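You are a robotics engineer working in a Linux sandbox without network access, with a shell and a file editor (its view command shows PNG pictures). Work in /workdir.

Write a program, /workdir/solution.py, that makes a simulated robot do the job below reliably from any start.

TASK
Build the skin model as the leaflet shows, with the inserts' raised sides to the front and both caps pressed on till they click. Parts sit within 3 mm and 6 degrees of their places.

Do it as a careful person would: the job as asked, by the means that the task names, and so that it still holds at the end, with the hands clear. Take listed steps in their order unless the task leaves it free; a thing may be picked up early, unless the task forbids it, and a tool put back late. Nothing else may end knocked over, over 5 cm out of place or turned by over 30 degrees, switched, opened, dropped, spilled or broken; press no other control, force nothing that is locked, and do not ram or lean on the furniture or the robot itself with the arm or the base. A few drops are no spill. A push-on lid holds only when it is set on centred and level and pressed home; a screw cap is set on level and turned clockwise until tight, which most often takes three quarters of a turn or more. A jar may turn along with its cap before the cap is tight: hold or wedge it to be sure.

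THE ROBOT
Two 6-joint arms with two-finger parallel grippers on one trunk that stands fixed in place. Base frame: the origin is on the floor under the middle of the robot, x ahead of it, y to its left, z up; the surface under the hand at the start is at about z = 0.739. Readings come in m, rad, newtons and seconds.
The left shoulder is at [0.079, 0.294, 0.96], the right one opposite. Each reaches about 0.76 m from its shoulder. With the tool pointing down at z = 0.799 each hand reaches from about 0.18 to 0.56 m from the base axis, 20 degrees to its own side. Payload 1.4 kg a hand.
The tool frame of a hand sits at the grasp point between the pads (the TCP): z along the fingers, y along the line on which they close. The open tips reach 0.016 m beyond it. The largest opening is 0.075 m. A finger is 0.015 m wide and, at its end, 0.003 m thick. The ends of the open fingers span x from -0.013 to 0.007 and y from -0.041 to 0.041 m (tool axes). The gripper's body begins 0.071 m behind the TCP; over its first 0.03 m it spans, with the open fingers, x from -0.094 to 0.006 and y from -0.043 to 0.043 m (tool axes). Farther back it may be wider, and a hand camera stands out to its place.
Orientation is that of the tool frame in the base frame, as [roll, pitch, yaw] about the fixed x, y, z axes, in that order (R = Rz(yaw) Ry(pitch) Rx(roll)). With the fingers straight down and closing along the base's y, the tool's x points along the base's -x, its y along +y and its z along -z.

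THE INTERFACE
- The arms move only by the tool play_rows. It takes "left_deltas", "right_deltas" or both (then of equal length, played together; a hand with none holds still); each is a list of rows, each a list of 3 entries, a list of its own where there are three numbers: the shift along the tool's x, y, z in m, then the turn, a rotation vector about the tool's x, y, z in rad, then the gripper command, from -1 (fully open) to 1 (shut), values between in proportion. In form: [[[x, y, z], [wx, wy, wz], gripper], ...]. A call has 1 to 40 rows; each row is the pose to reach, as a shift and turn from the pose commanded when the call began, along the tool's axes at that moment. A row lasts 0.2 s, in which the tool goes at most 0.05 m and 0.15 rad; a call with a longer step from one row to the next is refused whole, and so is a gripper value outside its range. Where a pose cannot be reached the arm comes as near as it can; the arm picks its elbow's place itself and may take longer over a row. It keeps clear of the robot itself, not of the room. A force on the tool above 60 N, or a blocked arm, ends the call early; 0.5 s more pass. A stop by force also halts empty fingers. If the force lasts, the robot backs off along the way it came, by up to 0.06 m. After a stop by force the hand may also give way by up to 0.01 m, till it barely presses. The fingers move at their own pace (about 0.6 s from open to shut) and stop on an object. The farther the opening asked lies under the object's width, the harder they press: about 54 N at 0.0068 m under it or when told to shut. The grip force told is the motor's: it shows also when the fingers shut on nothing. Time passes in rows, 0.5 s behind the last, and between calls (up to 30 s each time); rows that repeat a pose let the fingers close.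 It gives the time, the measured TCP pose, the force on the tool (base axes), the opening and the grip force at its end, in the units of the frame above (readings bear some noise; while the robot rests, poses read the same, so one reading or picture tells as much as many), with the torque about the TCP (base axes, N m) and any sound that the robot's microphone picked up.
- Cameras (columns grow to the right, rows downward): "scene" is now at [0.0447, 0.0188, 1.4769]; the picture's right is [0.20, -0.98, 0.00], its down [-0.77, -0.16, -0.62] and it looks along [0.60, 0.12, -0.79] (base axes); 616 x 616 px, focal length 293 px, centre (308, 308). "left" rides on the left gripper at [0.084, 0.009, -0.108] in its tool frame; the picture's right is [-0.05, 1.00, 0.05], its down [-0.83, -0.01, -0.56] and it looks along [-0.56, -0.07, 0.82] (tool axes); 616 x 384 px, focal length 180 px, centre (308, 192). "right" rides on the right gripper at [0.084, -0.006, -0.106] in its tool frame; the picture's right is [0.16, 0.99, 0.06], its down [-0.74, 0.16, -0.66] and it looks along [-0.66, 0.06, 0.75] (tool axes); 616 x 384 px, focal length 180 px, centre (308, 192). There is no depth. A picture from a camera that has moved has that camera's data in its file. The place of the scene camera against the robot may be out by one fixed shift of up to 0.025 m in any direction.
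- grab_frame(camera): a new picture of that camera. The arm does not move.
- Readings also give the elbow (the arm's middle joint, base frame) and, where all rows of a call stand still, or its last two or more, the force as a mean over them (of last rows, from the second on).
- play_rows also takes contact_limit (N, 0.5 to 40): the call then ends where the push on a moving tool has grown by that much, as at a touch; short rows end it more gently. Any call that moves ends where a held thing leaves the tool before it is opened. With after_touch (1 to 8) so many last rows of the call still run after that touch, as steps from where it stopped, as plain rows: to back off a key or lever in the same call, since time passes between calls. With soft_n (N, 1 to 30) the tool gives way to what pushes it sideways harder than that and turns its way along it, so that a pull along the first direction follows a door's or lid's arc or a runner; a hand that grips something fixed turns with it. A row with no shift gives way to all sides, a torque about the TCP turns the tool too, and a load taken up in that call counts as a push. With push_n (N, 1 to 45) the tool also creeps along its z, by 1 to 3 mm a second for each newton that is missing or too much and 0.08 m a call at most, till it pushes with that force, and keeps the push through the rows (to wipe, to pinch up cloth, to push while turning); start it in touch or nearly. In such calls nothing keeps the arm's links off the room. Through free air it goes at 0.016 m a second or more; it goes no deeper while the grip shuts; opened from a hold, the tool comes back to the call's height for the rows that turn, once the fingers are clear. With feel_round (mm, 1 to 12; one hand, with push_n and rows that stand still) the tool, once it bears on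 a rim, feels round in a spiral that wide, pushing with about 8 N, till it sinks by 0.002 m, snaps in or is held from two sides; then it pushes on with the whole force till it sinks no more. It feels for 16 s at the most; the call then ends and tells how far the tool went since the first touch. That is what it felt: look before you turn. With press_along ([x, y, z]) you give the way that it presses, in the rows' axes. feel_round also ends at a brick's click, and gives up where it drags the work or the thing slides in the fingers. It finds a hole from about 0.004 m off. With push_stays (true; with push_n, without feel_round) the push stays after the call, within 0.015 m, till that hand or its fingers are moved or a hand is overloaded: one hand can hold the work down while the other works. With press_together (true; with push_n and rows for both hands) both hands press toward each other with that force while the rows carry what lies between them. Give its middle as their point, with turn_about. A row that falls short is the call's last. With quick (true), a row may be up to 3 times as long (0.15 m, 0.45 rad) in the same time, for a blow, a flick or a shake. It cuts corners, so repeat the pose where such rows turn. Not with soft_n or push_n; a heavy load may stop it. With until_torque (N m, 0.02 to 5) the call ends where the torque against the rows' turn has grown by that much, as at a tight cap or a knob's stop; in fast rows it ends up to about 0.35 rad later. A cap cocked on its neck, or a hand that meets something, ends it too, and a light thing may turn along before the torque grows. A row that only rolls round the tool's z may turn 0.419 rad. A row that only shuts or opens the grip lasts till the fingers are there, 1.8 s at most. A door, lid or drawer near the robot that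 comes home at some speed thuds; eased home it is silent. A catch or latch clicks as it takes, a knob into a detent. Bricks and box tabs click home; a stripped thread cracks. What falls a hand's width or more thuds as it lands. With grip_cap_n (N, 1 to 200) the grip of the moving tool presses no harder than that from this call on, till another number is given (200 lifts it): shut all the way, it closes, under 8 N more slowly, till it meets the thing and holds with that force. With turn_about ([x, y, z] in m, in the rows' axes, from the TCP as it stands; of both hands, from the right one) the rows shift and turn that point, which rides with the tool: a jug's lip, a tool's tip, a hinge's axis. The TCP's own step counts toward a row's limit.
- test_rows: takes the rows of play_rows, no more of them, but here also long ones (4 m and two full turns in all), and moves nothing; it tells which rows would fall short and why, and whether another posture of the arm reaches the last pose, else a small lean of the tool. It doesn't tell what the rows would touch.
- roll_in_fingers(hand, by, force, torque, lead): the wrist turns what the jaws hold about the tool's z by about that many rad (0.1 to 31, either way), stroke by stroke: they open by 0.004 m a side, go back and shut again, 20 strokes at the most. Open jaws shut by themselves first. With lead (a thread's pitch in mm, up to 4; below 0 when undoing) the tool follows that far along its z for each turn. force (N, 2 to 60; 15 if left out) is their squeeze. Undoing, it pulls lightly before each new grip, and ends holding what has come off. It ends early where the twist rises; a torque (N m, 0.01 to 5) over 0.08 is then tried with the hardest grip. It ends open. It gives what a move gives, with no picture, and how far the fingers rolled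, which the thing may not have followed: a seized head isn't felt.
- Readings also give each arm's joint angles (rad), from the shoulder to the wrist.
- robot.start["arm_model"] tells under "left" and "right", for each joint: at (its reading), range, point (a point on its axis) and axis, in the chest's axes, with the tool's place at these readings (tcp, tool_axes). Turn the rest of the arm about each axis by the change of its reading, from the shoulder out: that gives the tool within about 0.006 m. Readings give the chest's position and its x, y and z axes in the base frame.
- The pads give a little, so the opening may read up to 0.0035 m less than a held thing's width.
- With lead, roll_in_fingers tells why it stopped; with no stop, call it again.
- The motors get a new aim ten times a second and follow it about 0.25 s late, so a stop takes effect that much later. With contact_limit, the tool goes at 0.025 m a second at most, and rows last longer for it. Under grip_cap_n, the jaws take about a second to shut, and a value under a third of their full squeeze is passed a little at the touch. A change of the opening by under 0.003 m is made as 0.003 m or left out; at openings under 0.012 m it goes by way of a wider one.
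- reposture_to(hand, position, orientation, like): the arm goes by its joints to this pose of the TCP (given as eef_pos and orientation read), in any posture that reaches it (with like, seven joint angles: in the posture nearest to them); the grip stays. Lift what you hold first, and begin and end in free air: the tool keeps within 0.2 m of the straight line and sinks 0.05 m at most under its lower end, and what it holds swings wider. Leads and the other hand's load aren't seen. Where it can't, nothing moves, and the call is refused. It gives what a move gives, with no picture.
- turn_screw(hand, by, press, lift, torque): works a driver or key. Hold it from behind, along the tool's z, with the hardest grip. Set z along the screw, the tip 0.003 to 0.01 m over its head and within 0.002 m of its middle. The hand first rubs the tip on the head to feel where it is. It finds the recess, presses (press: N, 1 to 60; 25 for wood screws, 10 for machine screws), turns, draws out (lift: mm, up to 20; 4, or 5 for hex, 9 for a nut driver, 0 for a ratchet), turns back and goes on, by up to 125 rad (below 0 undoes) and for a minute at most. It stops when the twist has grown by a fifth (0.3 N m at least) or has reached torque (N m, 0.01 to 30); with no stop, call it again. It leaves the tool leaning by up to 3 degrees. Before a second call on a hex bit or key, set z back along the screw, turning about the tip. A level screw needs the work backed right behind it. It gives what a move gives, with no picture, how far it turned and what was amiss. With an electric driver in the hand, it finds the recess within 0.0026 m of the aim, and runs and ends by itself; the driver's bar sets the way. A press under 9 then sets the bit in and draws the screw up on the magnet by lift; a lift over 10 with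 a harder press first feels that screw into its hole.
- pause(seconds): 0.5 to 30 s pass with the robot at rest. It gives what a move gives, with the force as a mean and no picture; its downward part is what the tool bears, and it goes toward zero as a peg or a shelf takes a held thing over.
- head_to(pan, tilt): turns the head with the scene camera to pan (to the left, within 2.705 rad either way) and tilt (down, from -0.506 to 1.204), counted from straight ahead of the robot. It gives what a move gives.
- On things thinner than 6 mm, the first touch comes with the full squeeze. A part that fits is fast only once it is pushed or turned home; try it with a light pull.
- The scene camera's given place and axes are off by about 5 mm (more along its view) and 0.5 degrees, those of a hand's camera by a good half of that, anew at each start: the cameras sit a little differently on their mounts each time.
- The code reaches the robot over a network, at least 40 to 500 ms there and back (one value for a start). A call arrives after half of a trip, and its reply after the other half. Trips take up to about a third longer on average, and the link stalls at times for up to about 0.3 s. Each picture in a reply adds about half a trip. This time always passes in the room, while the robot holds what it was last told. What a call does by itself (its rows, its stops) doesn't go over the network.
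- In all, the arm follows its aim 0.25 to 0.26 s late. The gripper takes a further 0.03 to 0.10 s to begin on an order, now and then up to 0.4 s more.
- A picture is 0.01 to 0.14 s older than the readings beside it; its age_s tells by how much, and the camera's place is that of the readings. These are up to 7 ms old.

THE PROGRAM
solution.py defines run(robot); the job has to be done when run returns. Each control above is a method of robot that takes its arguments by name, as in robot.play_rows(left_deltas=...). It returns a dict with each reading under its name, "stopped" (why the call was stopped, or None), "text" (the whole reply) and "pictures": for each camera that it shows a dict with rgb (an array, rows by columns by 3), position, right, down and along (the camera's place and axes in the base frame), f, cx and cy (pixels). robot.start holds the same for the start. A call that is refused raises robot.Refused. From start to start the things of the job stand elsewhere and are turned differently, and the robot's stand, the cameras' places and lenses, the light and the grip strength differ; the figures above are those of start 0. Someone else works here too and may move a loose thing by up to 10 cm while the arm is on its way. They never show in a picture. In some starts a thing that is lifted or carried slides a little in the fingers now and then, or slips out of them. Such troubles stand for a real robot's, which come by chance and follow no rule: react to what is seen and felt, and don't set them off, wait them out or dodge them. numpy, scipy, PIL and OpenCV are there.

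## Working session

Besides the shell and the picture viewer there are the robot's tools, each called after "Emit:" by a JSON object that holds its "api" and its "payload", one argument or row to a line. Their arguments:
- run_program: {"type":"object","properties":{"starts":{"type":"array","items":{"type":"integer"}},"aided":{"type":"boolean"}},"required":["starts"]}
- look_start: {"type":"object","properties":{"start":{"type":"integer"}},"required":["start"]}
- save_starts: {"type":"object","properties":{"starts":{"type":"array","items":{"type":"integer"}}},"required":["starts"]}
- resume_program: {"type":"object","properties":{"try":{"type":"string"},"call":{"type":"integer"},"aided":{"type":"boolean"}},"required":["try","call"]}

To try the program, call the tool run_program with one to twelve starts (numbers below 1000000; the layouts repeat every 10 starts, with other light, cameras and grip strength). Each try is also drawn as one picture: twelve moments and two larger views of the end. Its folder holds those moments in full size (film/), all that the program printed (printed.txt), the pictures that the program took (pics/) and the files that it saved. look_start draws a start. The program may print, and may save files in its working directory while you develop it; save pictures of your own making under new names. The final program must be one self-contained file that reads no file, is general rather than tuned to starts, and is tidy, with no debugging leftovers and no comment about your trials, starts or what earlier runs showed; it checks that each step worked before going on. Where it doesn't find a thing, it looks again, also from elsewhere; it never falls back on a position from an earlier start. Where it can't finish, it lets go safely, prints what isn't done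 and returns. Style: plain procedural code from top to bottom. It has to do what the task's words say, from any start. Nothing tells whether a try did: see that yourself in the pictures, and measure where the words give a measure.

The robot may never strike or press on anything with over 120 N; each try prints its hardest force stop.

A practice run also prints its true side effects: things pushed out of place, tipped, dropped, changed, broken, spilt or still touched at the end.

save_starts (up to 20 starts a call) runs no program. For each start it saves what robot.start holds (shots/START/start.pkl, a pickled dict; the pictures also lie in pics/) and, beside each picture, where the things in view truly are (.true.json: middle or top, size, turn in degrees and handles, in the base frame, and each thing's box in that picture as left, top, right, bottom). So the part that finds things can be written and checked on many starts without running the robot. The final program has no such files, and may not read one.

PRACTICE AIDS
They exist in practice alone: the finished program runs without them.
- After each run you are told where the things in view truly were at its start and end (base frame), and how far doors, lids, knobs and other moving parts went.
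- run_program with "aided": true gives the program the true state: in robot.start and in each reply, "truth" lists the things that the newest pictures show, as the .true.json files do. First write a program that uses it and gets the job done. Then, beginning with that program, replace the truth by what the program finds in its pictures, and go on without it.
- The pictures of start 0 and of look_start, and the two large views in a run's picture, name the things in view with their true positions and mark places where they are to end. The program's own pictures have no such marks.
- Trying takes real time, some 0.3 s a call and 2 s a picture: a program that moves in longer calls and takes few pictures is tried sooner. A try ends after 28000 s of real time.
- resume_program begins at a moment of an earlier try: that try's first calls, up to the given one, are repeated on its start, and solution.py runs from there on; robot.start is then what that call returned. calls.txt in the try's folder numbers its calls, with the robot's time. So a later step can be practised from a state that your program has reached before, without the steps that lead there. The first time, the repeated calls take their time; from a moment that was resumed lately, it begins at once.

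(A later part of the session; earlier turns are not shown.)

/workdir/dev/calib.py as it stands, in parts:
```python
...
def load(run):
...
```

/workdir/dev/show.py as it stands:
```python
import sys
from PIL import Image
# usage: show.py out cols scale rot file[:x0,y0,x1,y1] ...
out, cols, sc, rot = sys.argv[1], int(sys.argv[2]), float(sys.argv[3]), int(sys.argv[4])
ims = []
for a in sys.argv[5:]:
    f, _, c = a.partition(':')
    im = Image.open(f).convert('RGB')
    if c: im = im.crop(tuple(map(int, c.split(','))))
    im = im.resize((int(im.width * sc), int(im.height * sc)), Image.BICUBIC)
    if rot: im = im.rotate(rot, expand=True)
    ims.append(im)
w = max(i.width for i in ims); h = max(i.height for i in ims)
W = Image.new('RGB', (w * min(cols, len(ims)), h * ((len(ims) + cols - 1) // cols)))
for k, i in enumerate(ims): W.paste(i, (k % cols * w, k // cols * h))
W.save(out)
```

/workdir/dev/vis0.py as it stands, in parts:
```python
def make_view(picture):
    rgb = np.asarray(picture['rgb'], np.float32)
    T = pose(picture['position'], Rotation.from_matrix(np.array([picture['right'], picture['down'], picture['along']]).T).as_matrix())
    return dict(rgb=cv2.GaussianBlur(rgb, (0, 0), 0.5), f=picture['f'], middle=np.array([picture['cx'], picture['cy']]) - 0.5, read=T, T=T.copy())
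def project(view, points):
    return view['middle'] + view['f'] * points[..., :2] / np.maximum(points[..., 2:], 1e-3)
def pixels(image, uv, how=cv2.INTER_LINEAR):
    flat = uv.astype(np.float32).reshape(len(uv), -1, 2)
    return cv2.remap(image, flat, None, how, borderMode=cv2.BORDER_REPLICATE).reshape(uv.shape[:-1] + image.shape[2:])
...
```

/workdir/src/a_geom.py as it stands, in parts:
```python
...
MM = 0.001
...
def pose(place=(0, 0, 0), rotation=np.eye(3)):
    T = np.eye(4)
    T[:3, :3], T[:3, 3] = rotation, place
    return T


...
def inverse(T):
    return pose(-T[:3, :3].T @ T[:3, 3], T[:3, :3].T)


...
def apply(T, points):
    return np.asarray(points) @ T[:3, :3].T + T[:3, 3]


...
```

View /workdir/tmp/a.png

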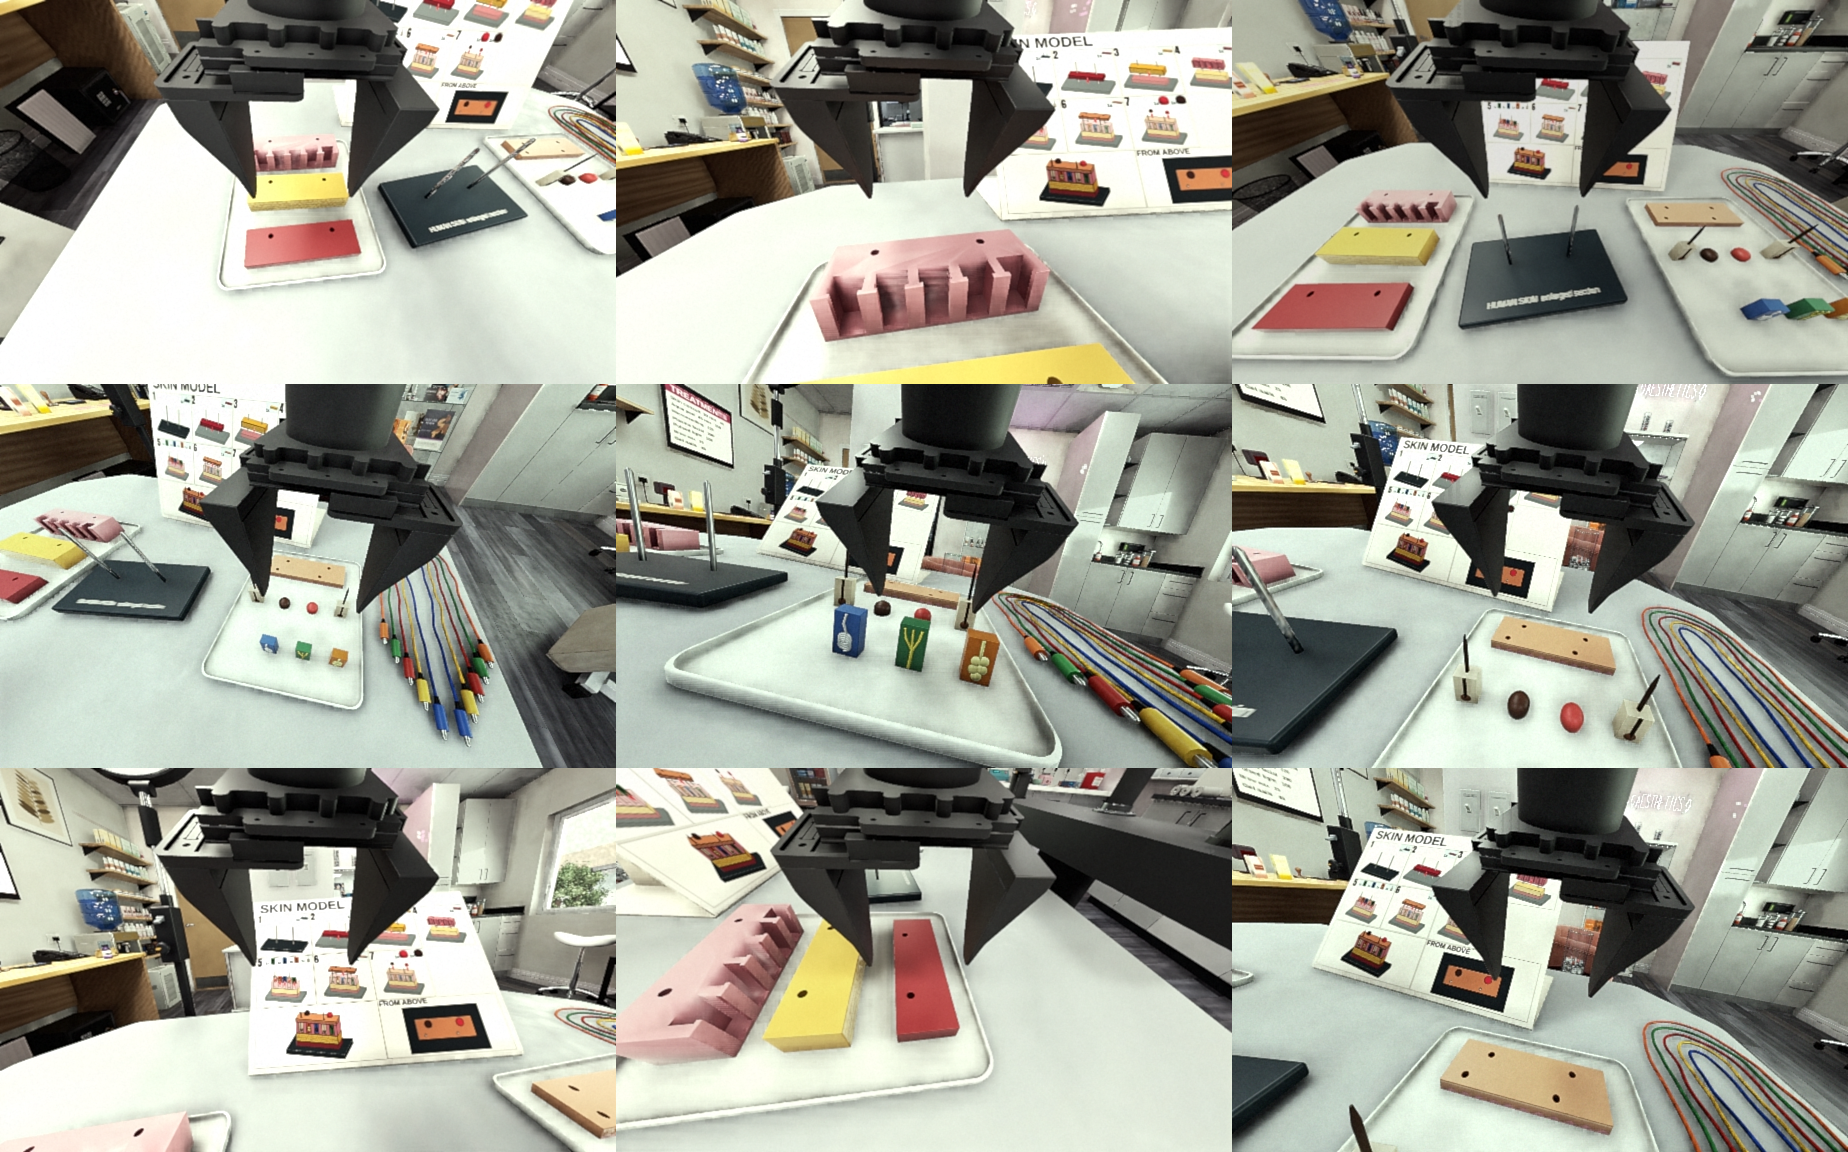

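View /workdir/tmp/b.png

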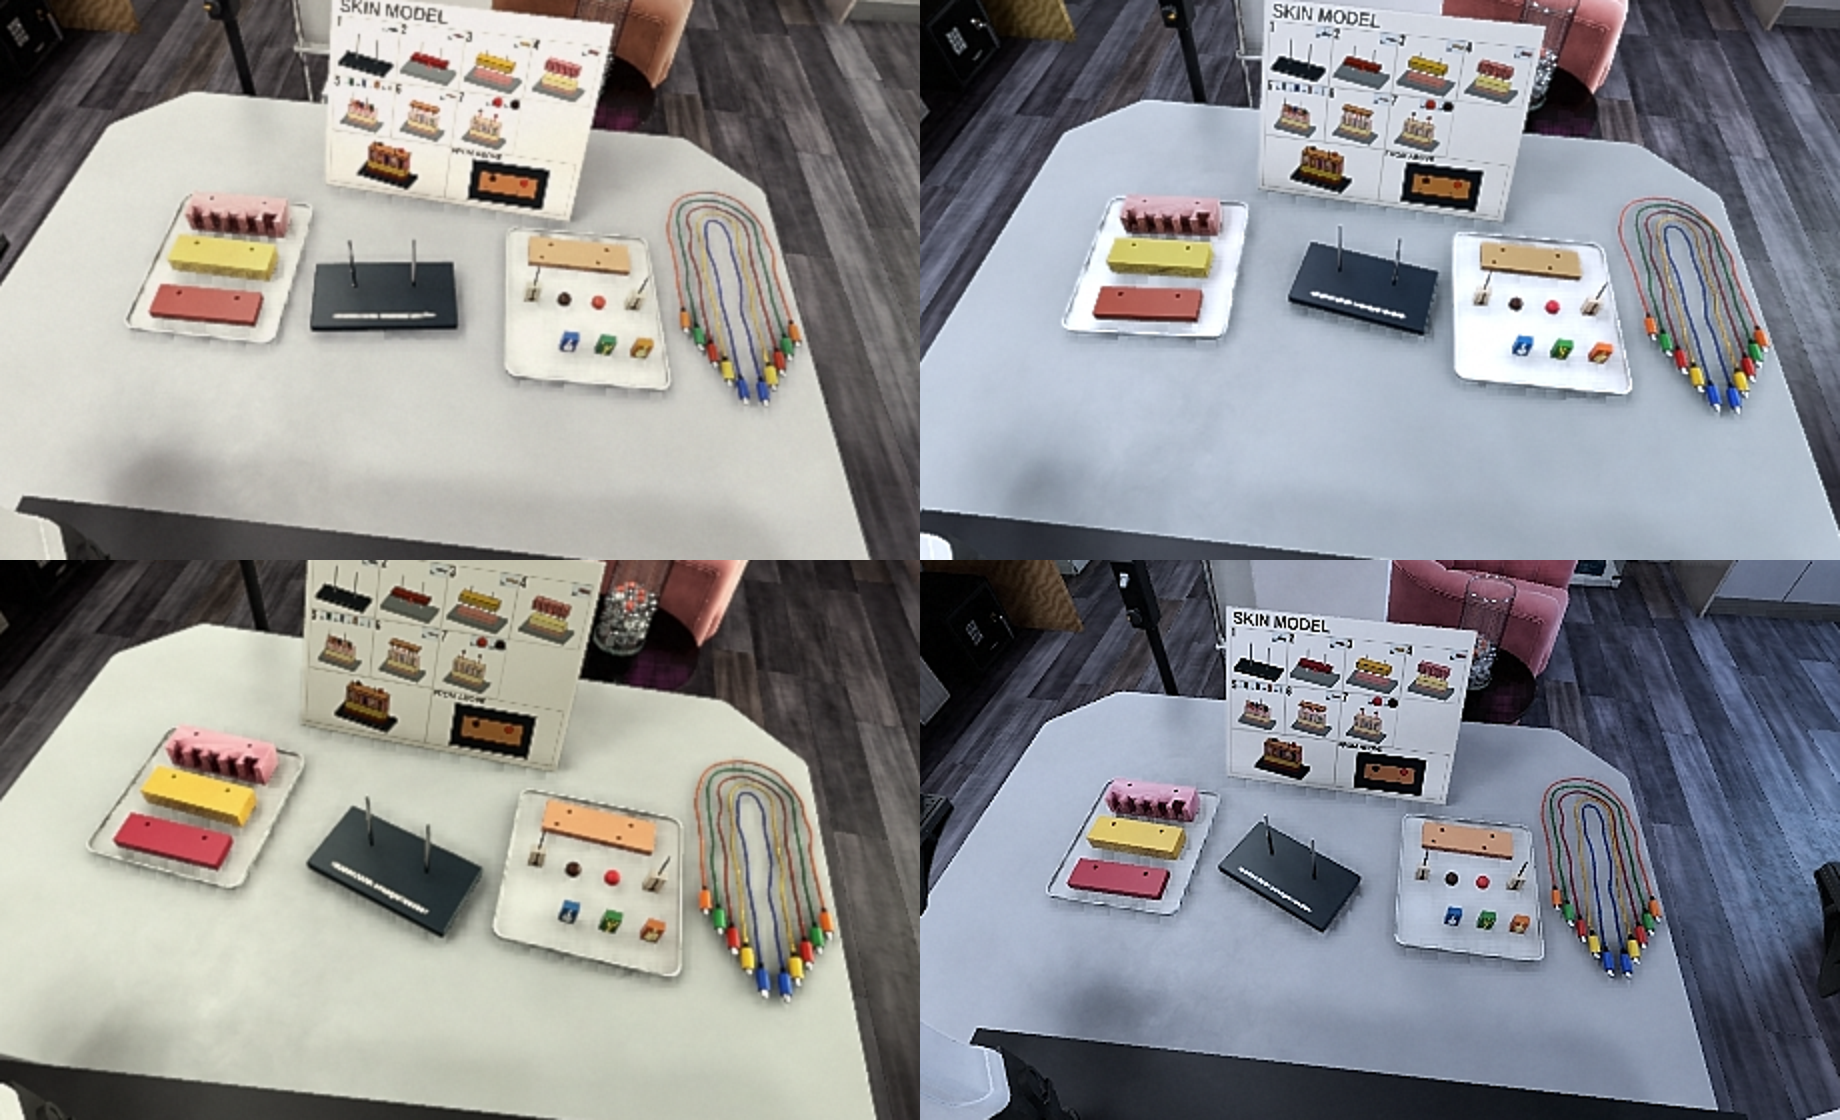

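```bash
cd /workdir && cat dev/tips.py && cat > dev/tips2.py <<'EOF'
import pickle, sys
for f in ('src/a_geom.py', 'dev/vis0.py'): exec(open('/workdir/' + f).read())
np.set_printoptions(precision=2, suppress=True, linewidth=220)
ims=[]
for s,h in ((1,'left'),(2,'right'),(3,'left'),(4,'right')):
    st=pickle.load(open(f'shots/{s}/start.pkl','rb'))
    v=make_view(st['pictures'][h]); tool=pose(st[h+'_eef_pos'],Rotation.from_euler('xyz',st[h+'_orientation']).as_matrix())
    y,z=np.meshgrid(np.arange(-75,75,0.2),np.arange(-75,25,0.2))
    P=np.stack([7+0*y,y,z],-1)*MM
    im=pixels(v['rgb'],project(v,apply(inverse(v['read'])@tool,P)),cv2.INTER_CUBIC)
    im=(np.clip(im/255,0,1)**0.5*255).astype(np.uint8)
    im[25::50,::4]=(255,0,0); im[::4,25::50]=(255,0,0)
    ims.append(im)
cv2.imwrite('tmp/a.png',np.vstack([np.hstack(ims[:2]),np.hstack(ims[2:])])[...,::-1])
print({k:v for k,v in st.items() if k not in('pictures','arm_model','text')})
EOF
python dev/tips2.py; python - <<'EOF'
import pickle
L=pickle.load(open('/workdir/runs/005_start0/log.pkl','rb'))
m=[e for e in L if e[0]=='move']
print(m[-4][3]['text']); print({k:v for k,v in m[-4][3].items() if k not in('text','truth','pictures')})
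g=[e for e in L if e[0]=='grab']
print(g[0][3]['truth'][:1], [t for t in g[0][3]['truth'] if 'oil' in t['name'] or 'mole' in t['name']])
EOF
```

```text
exec(open('/workdir/dev/calib.py').read().split("if __name__")[0])
# average hand pictures on the tool plane x = 7 mm
acc=[]
for s in range(40):
    d=pickle.load(open(f'shots/{s}/start.pkl','rb'))
    for h in HANDS:
        v=make_view(d['pictures'][h]); tool=pose(d[h+'_eef_pos'],Rotation.from_euler('xyz',d[h+'_orientation']).as_matrix())
        y,z=np.meshgrid(np.arange(-80,80,.25),np.arange(-100,30,.25)); X=np.stack([7+0*y,y,z],-1)*MM
        acc.append(pixels(v['rgb'],project(v,apply(inverse(v['read'])@tool,X))))
im=np.hstack([np.median(acc,0),acc[0],acc[11]]); im=(255*(im/255)**.6).astype(np.uint8)
im[::40,::4]=(255,0,0); im[::4,::40]=(255,0,0); im[400,::2]=(0,0,255)
cv2.imwrite('tmp/a.png',im[...,::-1])
{'stopped': None, 'time_s': 0.0, 'left_eef_pos': [0.3041, 0.1358, 0.9705], 'left_orientation': [-3.133, 0.0, 3.138], 'left_wrist_force': [0.0, 0.0, -0.2], 'left_ft_torque': [0.0, 0.0, 0.01], 'left_gripper_width': 0.075, 'left_grasp_force': 0.2, 'left_joint angles': [0.515, 0.223, 0.0, 1.614, 1.299, 1.564, 0.511], 'left_elbow': [0.128, 0.2611, 1.2169], 'right_eef_pos': [0.2742, -0.4507, 0.9686], 'right_orientation': [-3.133, -0.002, 3.141], 'right_wrist_force': [0.4, -0.8, -0.4], 'right_ft_torque': [0.0, 0.01, -0.01], 'right_gripper_width': 0.075, 'right_grasp_force': 0.1, 'right_joint angles': [-0.524, 0.099, 0.0, 1.768, 1.271, 1.58, -0.524], 'right_elbow': [0.1, -0.3229, 1.223], 'chest position': [0.0, -0.0, 0.9599], 'chest axes': [[1.0, 0.0, 0.0], [0.0, 1.0, 0.0], [0.0, 0.0, 1.0]], 'head pan, tilt': [0.264, 0.955]}
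time_s: 76.7
left_eef_pos: [0.5218, 0.1567, 0.813]
left_orientation: [-3.112, 0.703, 2.723]
left_wrist_force: [-1.9, 1.5, 2.4]
left_mean force: [-2.5, 1.23, 1.62]
left_ft_torque: [-0.37, 0.4, -0.05]
left_gripper_width: 0.0055
left_grasp_force: 54.2
left_joint angles: [0.267, 0.581, 0.0, 1.895, -0.028, 1.443, -0.117]
left_elbow: [0.219, 0.256, 1.181]
right_eef_pos: [0.3041, -0.3498, 0.9394]
right_orientation: [3.138, 0.174, 3.138]
right_wrist_force: [1.7, 0.5, 0.6]
right_mean force: [2.29, 0.21, 0.34]
right_ft_torque: [-0.02, -0.07, -0.02]
right_gripper_width: 0.0751
right_grasp_force: 0.2
right_joint angles: [-0.192, -0.07, 0.0, 2.037, 1.002, 1.534, -0.185]
right_elbow: [0.0619, -0.3, 1.2228]
left joints allow a turn about the tool's z of: [1.92, -2.269]
chest position: [0.0, -0.0, 0.9599]
chest axes: [[1.0, 0.0, 0.0], [0.0, 1.0, 0.0], [0.0, 0.0, 1.0]]
head pan, tilt: [0.098, 0.949]
{'stopped': None, 'time_s': 76.7, 'left_eef_pos': [0.5218, 0.1567, 0.813], 'left_orientation': [-3.112, 0.703, 2.723], 'left_wrist_force': [-1.9, 1.5, 2.4], 'left_mean force': [-2.5, 1.23, 1.62], 'left_ft_torque': [-0.37, 0.4, -0.05], 'left_gripper_width': 0.0055, 'left_grasp_force': 54.2, 'left_joint angles': [0.267, 0.581, 0.0, 1.895, -0.028, 1.443, -0.117], 'left_elbow': [0.219, 0.256, 1.181], 'right_eef_pos': [0.3041, -0.3498, 0.9394], 'right_orientation': [3.138, 0.174, 3.138], 'right_wrist_force': [1.7, 0.5, 0.6], 'right_mean force': [2.29, 0.21, 0.34], 'right_ft_torque': [-0.02, -0.07, -0.02], 'right_gripper_width': 0.0751, 'right_grasp_force': 0.2, 'right_joint angles': [-0.192, -0.07, 0.0, 2.037, 1.002, 1.534, -0.185], 'right_elbow': [0.0619, -0.3, 1.2228], "left joints allow a turn about the tool's z of": [1.92, -2.269], 'chest position': [0.0, -0.0, 0.9599], 'chest axes': [[1.0, 0.0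, 0.0], [0.0, 1.0, 0.0], [0.0, 0.0, 1.0]], 'head pan, tilt': [0.098, 0.949]}
[{'name': 'skin model stand', 'centre': [0.517, 0.113, 0.803], 'size': [0.213, 0.116, 0.128], 'yaw': -83.0, 'tilt': 0, 'foot_top_z': [0.739, 0.867]}] [{'name': 'oil gland insert', 'centre': [0.461, -0.254, 0.761], 'size': [0.021, 0.013, 0.036], 'yaw': -93.0, 'tilt': 0, 'foot_top_z': [0.743, 0.779]}, {'name': 'mole cap', 'centre': [0.54, -0.154, 0.751], 'size': [0.021, 0.021, 0.015], 'yaw': -90.0, 'tilt': 0, 'foot_top_z': [0.743, 0.758]}]
```

View /workdir/tmp/a.png

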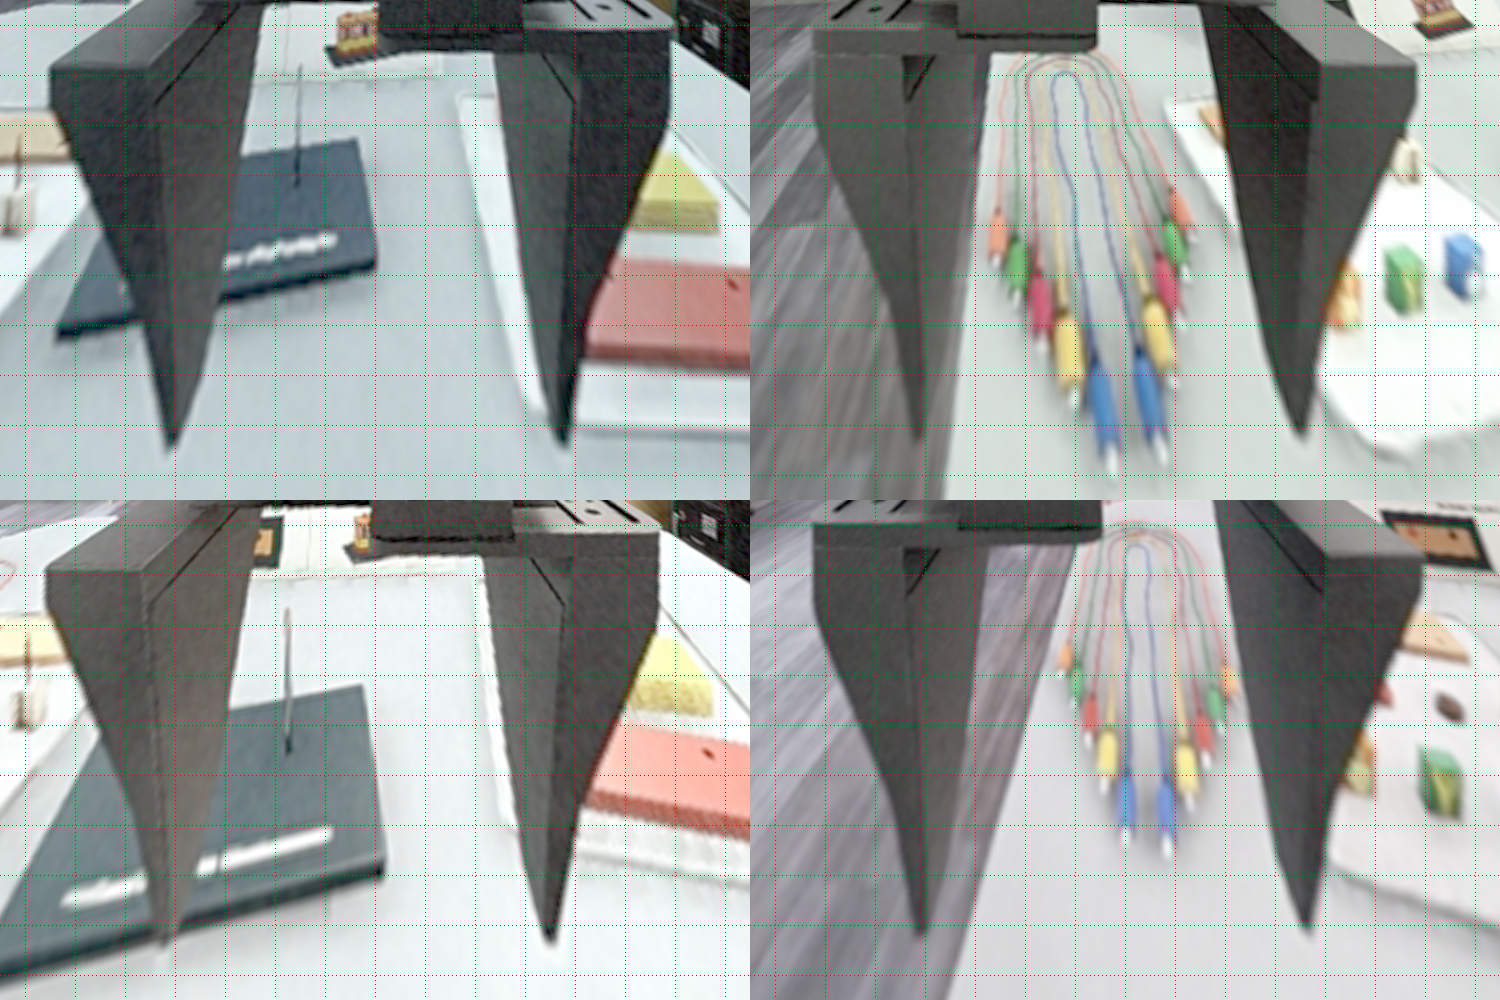

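```bash
cd /workdir && cat > dev/col.py <<'EOF'
import pickle, json, cv2, numpy as np
np.set_printoptions(precision=2, suppress=True, linewidth=220)
D={}; tiles={}
for s in range(40):
    st=pickle.load(open(f'shots/{s}/start.pkl','rb'))
    for c in ('scene','left','right'):
        im=st['pictures'][c]['rgb'].astype(np.float32)
        px=im[::3,::3].reshape(-1,3); px=px[(px.min(1)>110)&(px.max(1)<245)&(np.ptp(px,axis=1)<0.3*px.max(1))]
        white=np.median(px/px.mean(1,keepdims=True),0); im=im/white
        hsv=cv2.cvtColor(im/255,cv2.COLOR_RGB2HSV)
        for t in json.load(open(f'shots/{s}/pics/000_{c}.true.json'))['things']:
            n=t['name'].replace('skin model ','').split()[0]
            if n not in 'stand muscle fat dermis epidermis oil sweat nerve hair mole pimple'.split(): continue
            b=[v for k,v in t.items() if 'box' in k][0]
            x0,y0,x1,y1=map(int,b); 
            if x1-x0<4 or y1-y0<4: continue
            p=hsv[y0:y1,x0:x1].reshape(-1,3)
            if n in('stand','mole'): p=p[p[:,2]<0.4]
            else: p=p[(p[:,1]>(0.08 if n=='hair' else 0.15))&(p[:,2]>0.35)]
            if len(p)<0.3*(x1-x0)*(y1-y0) and n!='hair' or len(p)<10: continue
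            p[:,0]=(p[:,0]+60)%360-60
            D.setdefault((n,c=='scene'),[]).append(np.median(p,0))
            tiles.setdefault((n,c=='scene'),[]).append(cv2.resize(np.clip(im[max(y0-2,0):y1+2,max(x0-2,0):x1+2],0,255).astype(np.uint8),(44,40),interpolation=cv2.INTER_CUBIC))
rows=[]
for k in sorted(D):
    a=np.array(D[k]); print(k,len(a),*[np.percentile(a[:,i],[0,10,50,90,100]) for i in range(3)])
    rows.append(np.hstack((tiles[k]+[np.zeros((40,44,3),np.uint8)]*36)[:36]))
cv2.imwrite('tmp/a.png',np.vstack(rows)[...,::-1])
EOF
python dev/col.py
```

```text
Traceback (most recent call last):
  File "/workdir/dev/col.py", line 14, in <module>
    b=[v for k,v in t.items() if 'box' in k][0]
      ~~~~~~~~~~~~~~~~~~~~~~~~~~~~~~~~~~~~~~^^^
IndexError: list index out of range
```

View /workdir/tmp/a.png

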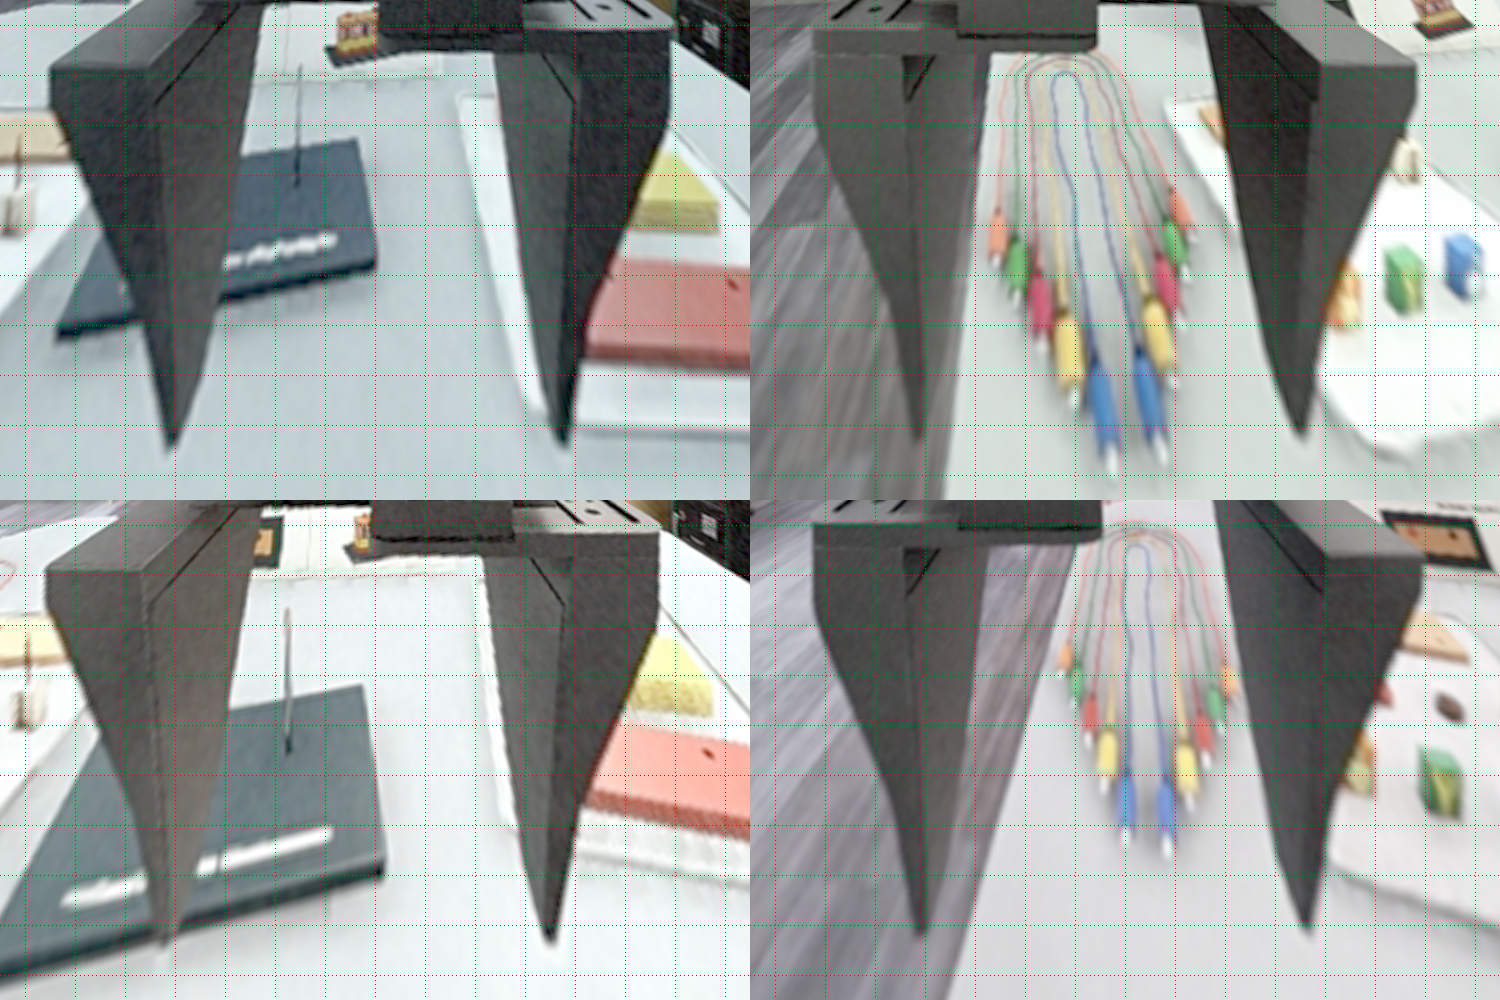

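```bash
cd /workdir && python -c "
import json; d=json.load(open('shots/0/pics/000_scene.true.json')); print(d.keys()); print(d['things'][0]); print({k:str(v)[:300] for k,v in d.items() if k!='things'})"
```

```text
dict_keys(['time_s', 'things'])
{'name': 'skin model stand', 'centre': [0.517, 0.113, 0.803], 'size': [0.213, 0.116, 0.128], 'yaw': -83.0, 'tilt': 0, 'foot_top_z': [0.739, 0.867], 'box': [275, 302, 349, 351]}
{'time_s': '0.0'}
```

```bash
cd /workdir && sed -i "s/b=\[v for k,v in t.items() if 'box' in k\]\[0\]/b=t.get('box',[0,0,0,0])/" dev/col.py && python dev/col.py
```

```text
('dermis', False) 66 [-11.68  -8.6   -1.84   7.74  13.77] [0.25 0.28 0.33 0.39 0.47] [0.57 0.63 0.75 0.83 0.95]
('dermis', True) 32 [-16.28  -9.8   -2.81  11.54  18.81] [0.22 0.23 0.29 0.41 0.45] [0.42 0.47 0.64 0.88 0.97]
('epidermis', False) 60 [20.09 25.51 30.15 34.92 55.88] [0.21 0.27 0.36 0.45 0.52] [0.6  0.7  0.82 0.96 1.03]
('epidermis', True) 39 [22.12 25.77 31.15 37.27 39.54] [0.29 0.36 0.43 0.5  0.55] [0.65 0.75 0.83 0.91 0.99]
('fat', False) 80 [39.75 41.83 46.41 52.09 64.31] [0.37 0.45 0.56 0.68 0.78] [0.58 0.72 0.82 0.97 1.06]
('fat', True) 37 [40.97 43.37 49.01 56.88 83.5 ] [0.27 0.43 0.55 0.64 0.7 ] [0.7  0.8  0.9  1.   1.03]
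('hair', False) 110 [ 10.43  24.3   31.99  40.45 177.59] [0.1  0.14 0.18 0.24 0.37] [0.5  0.58 0.69 0.81 1.06]
('hair', True) 79 [ 25.87  29.18  35.92  42.45 193.63] [0.12 0.13 0.15 0.18 0.22] [0.51 0.56 0.67 0.78 1.04]
('mole', False) 61 [-2.06  4.99 13.66 21.89 29.32] [0.16 0.23 0.36 0.46 0.58] [0.09 0.18 0.24 0.29 0.31]
('mole', True) 38 [-2.7   0.81 14.99 21.04 26.53] [0.26 0.29 0.37 0.59 0.67] [0.1  0.12 0.22 0.28 0.28]
('muscle', False) 75 [-9.53 -7.88  0.07  9.72 16.81] [0.43 0.52 0.61 0.71 0.79] [0.48 0.62 0.74 0.85 1.01]
('muscle', True) 39 [-26.8   -8.42  -0.12  10.69  14.72] [0.22 0.44 0.56 0.66 0.72] [0.58 0.68 0.76 0.86 0.94]
('nerve', False) 64 [ 75.18  98.45 116.01 130.09 136.34] [0.29 0.32 0.38 0.43 0.48] [0.44 0.48 0.54 0.62 0.79]
('nerve', True) 38 [ 73.2  112.26 125.35 133.84 134.94] [0.3  0.34 0.4  0.45 0.49] [0.44 0.48 0.53 0.64 0.91]
('oil', False) 68 [14.99 18.98 26.38 33.15 40.44] [0.33 0.4  0.47 0.56 0.71] [0.51 0.57 0.66 0.83 0.97]
('oil', True) 40 [16.01 20.68 26.84 32.43 50.51] [0.37 0.45 0.51 0.61 0.71] [0.55 0.6  0.69 0.84 0.89]
('pimple', False) 49 [-10.17  -7.89   0.45   6.74  12.83] [0.34 0.41 0.54 0.63 0.75] [0.53 0.59 0.7  0.8  0.89]
('pimple', True) 36 [-12.48  -7.37   0.06   6.58   9.98] [0.42 0.5  0.58 0.67 0.76] [0.47 0.6  0.65 0.78 0.83]
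('stand', False) 78 [ 34.95 191.03 201.95 211.74 214.05] [0.08 0.13 0.21 0.29 0.33] [0.1  0.16 0.22 0.3  0.34]
('stand', True) 40 [ 31.35 189.66 202.81 210.21 213.  ] [0.08 0.14 0.21 0.28 0.32] [0.13 0.16 0.21 0.25 0.28]
('sweat', False) 74 [199.89 209.85 216.66 221.39 225.5 ] [0.24 0.37 0.47 0.56 0.61] [0.47 0.5  0.59 0.7  1.  ]
('sweat', True) 40 [198.7  209.27 214.64 221.3  222.16] [0.28 0.39 0.5  0.58 0.66] [0.48 0.55 0.63 0.77 0.93]
```

View /workdir/tmp/a.png

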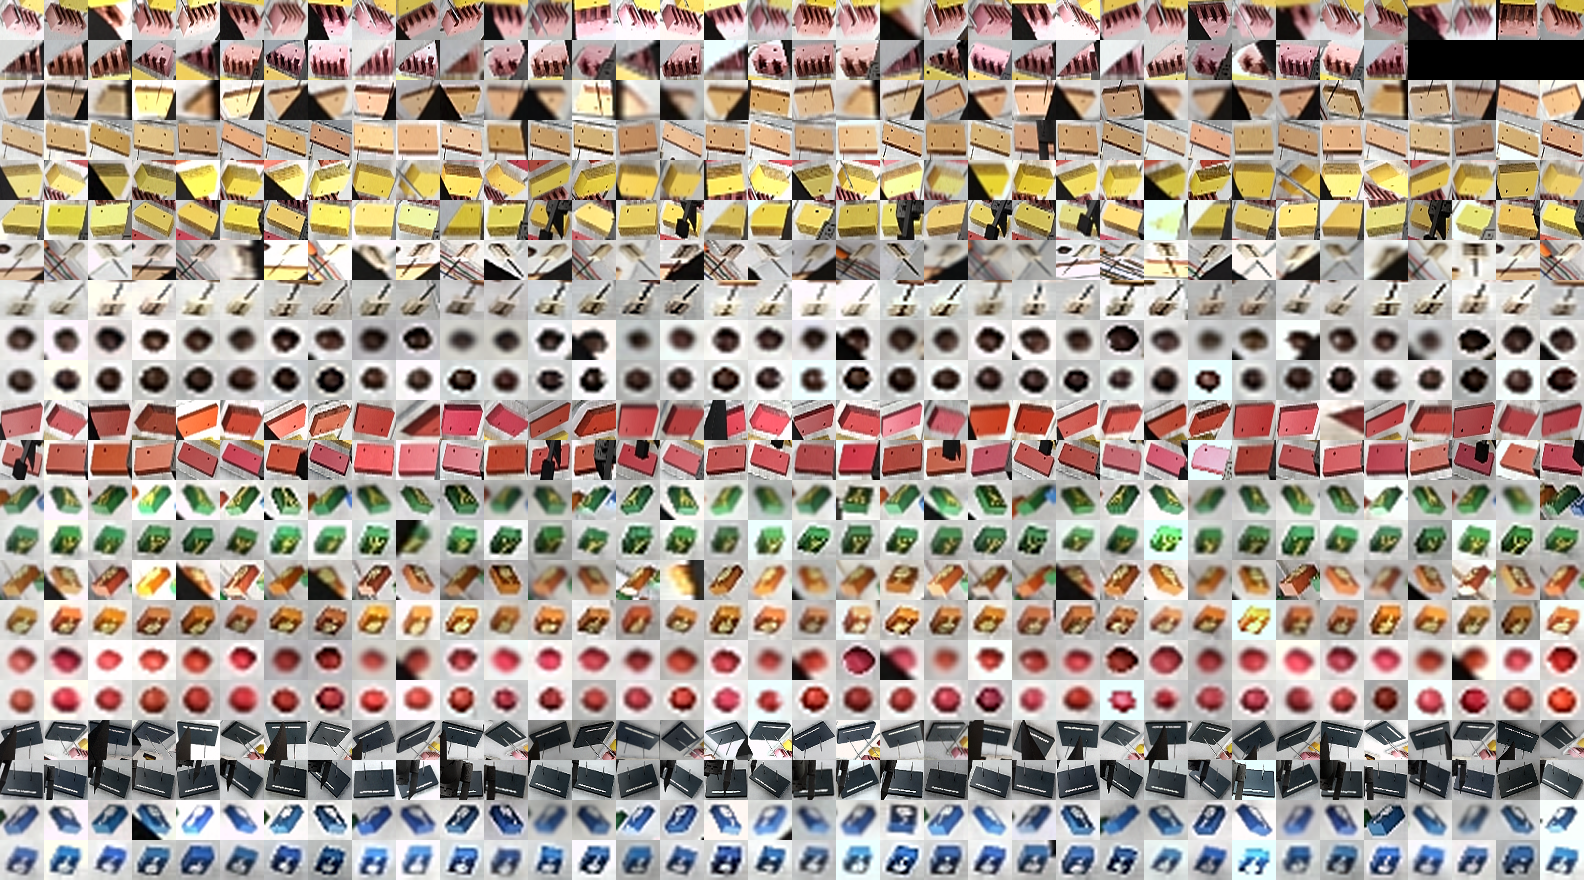

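```bash
cd /workdir && python - <<'EOF'
import pickle, numpy as np
o=[]
for s in range(40):
    st=pickle.load(open(f'shots/{s}/start.pkl','rb'))
    for c in ('scene','left','right'):
        im=st['pictures'][c]['rgb']; o.append((round(float((im.min(2)>248).mean()),2),int(im.mean()),s,c))
print(sorted(o)[::-1][:12]); print(sorted(o,key=lambda t:t[1])[:6]); print(np.percentile([t[1] for t in o],[5,25,50,75,95]))
EOF
python dev/show.py tmp/a.png 3 0.8 0 shots/26/pics/000_{scene,left,right}.png
```

```text
[(0.36, 179, 28, 'scene'), (0.31, 166, 2, 'left'), (0.19, 132, 8, 'right'), (0.13, 133, 9, 'scene'), (0.09, 146, 19, 'left'), (0.08, 145, 39, 'right'), (0.08, 136, 15, 'right'), (0.07, 155, 26, 'right'), (0.07, 147, 32, 'left'), (0.07, 134, 38, 'scene'), (0.07, 128, 8, 'scene'), (0.06, 142, 8, 'left')]
[(0.0, 88, 34, 'scene'), (0.0, 93, 1, 'right'), (0.0, 93, 21, 'right'), (0.0, 93, 39, 'scene'), (0.0, 94, 6, 'right'), (0.0, 94, 7, 'scene')]
[ 94.   107.75 119.5  131.25 151.2 ]
```

View /workdir/tmp/a.png

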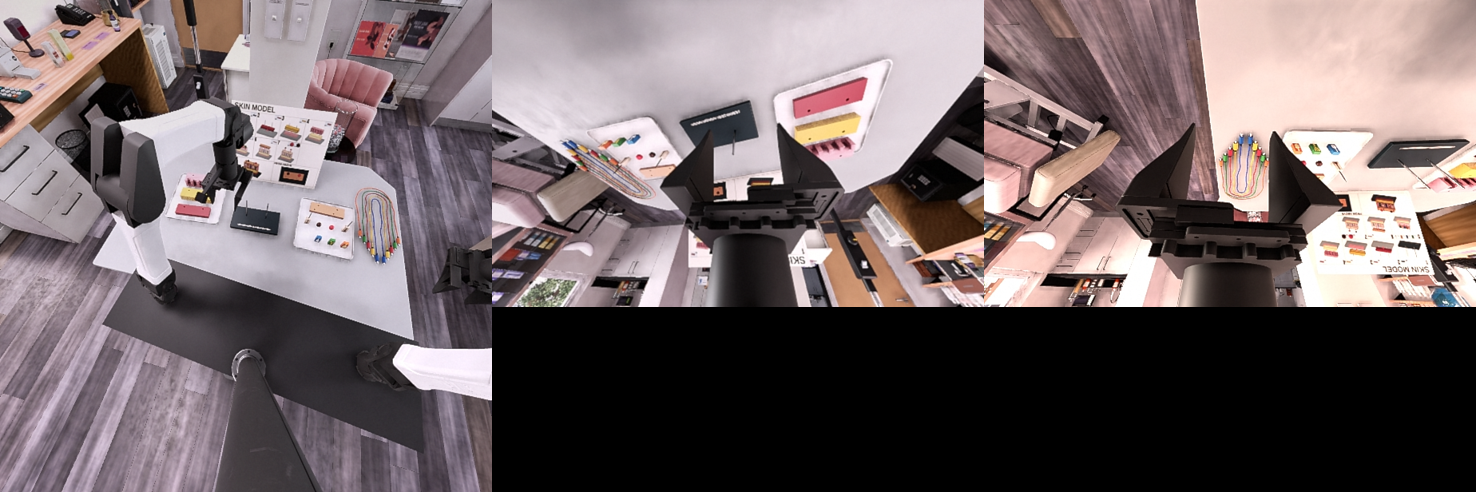

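```bash
cd /workdir && python dev/show.py tmp/a.png 3 1 0 shots/28/pics/000_scene.png:0,120,616,504 shots/2/pics/000_left.png shots/8/pics/000_right.png
```

```text
(no output)
```

View /workdir/tmp/a.png

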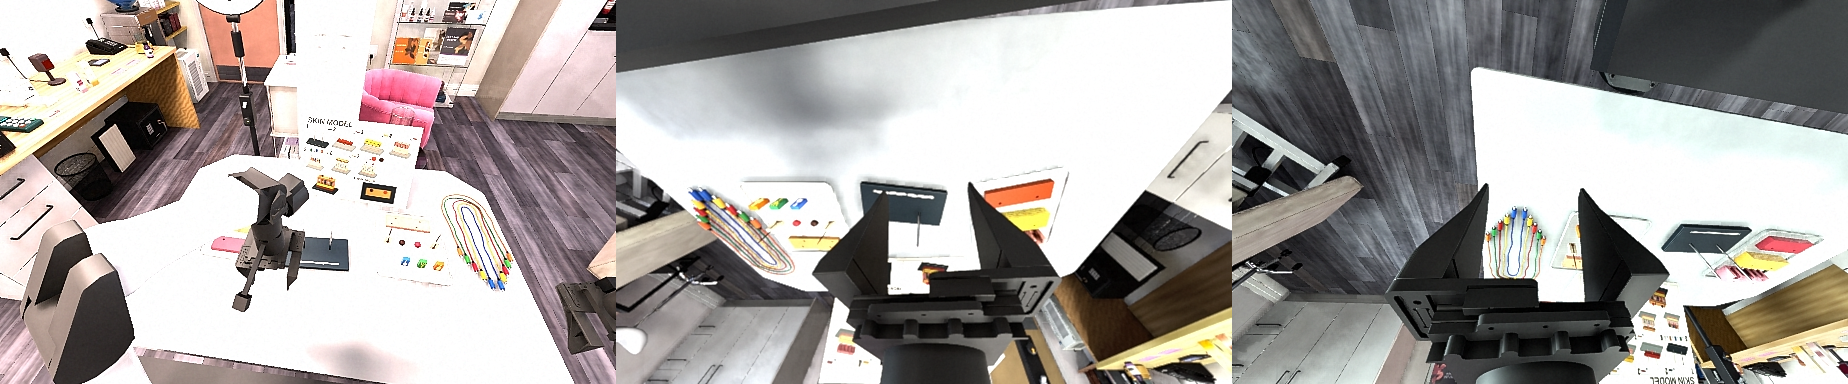

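```bash
cd /workdir && cat > dev/relief.py <<'EOF'
exec(open('/workdir/dev/calib.py').read().split("if __name__")[0])
rows=[]
for s in (0,1,5,7):
    views,T,sc=pickle.load(open(f'runs/005_start{s}/fit2.pkl','rb'))
    print(s,[(v['tag'],int(v['rgb'].mean())) for v in views])
    V={v['tag']:v for v in views}; row=[]
    for n,tag in (('oil','insf'),('sweat','insf'),('nerve','insf'),('hair','capsf'),('hair2','capsf')):
        v=V[tag]; x,z=np.meshgrid(np.arange(-15,15,.2),np.arange(45,-5,-.2)); X=np.stack([x,-7+0*x,z],-1)*MM*sc
        im=np.clip(pixels(v['rgb'],project(v,apply(inverse(v['T'])@T[n],X)),cv2.INTER_CUBIC),0,255).astype(np.uint8); im[::25,::25]=(255,0,0); row.append(im)
    rows.append(np.hstack(row))
cv2.imwrite('tmp/a.png',np.vstack([np.hstack(rows[:2]),np.hstack(rows[2:])])[...,::-1])
EOF
python dev/relief.py
```

```text
0 [('over', 119), ('high', 173), ('muscle', 169), ('muscleend', 163), ('fatend', 167), ('fat', 162), ('derm', 172), ('derml', 155), ('dermr', 169), ('leaf', 166), ('stand', 130), ('standd', 165), ('standend', 165), ('home', 163), ('rhigh', 149), ('ins', 132), ('insf', 142), ('insr', 178), ('caps', 144), ('capsf', 137), ('epi', 150), ('epir', 131), ('rstand', 152), ('rhome', 137), ('pin', 129), ('pin', 136)]
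1 [('over', 118), ('high', 133), ('muscle', 133), ('muscleend', 144), ('fat', 138), ('derm', 149), ('derml', 141), ('dermr', 140), ('leaf', 137), ('stand', 136), ('standd', 132), ('standend', 130), ('home', 134), ('rhigh', 120), ('ins', 125), ('insf', 130), ('insr', 152), ('caps', 124), ('capsf', 132), ('epi', 133), ('epir', 158), ('rstand', 142), ('rhome', 118), ('pin', 128), ('pin', 116)]
5 [('over', 105), ('high', 132), ('muscle', 149), ('fat', 129), ('derm', 137), ('derml', 138), ('dermr', 137), ('leaf', 141), ('stand', 142), ('standd', 134), ('standend', 126), ('home', 153), ('rhigh', 132), ('ins', 125), ('insf', 125), ('insr', 136), ('caps', 121), ('capsf', 122), ('epi', 116), ('epir', 134), ('rstand', 119), ('rhome', 126), ('pin', 151), ('pin', 146)]
7 [('over', 95), ('high', 125), ('muscle', 125), ('muscleend', 133), ('fatend', 130), ('fat', 137), ('derm', 136), ('derml', 126), ('dermr', 159), ('leaf', 135), ('stand', 127), ('standd', 121), ('standend', 124), ('home', 119), ('rhigh', 122), ('ins', 115), ('insf', 118), ('insr', 119), ('caps', 115), ('capsf', 112), ('epi', 112), ('epir', 118), ('rstand', 129), ('rhome', 107), ('pin', 123), ('pin', 116)]
```

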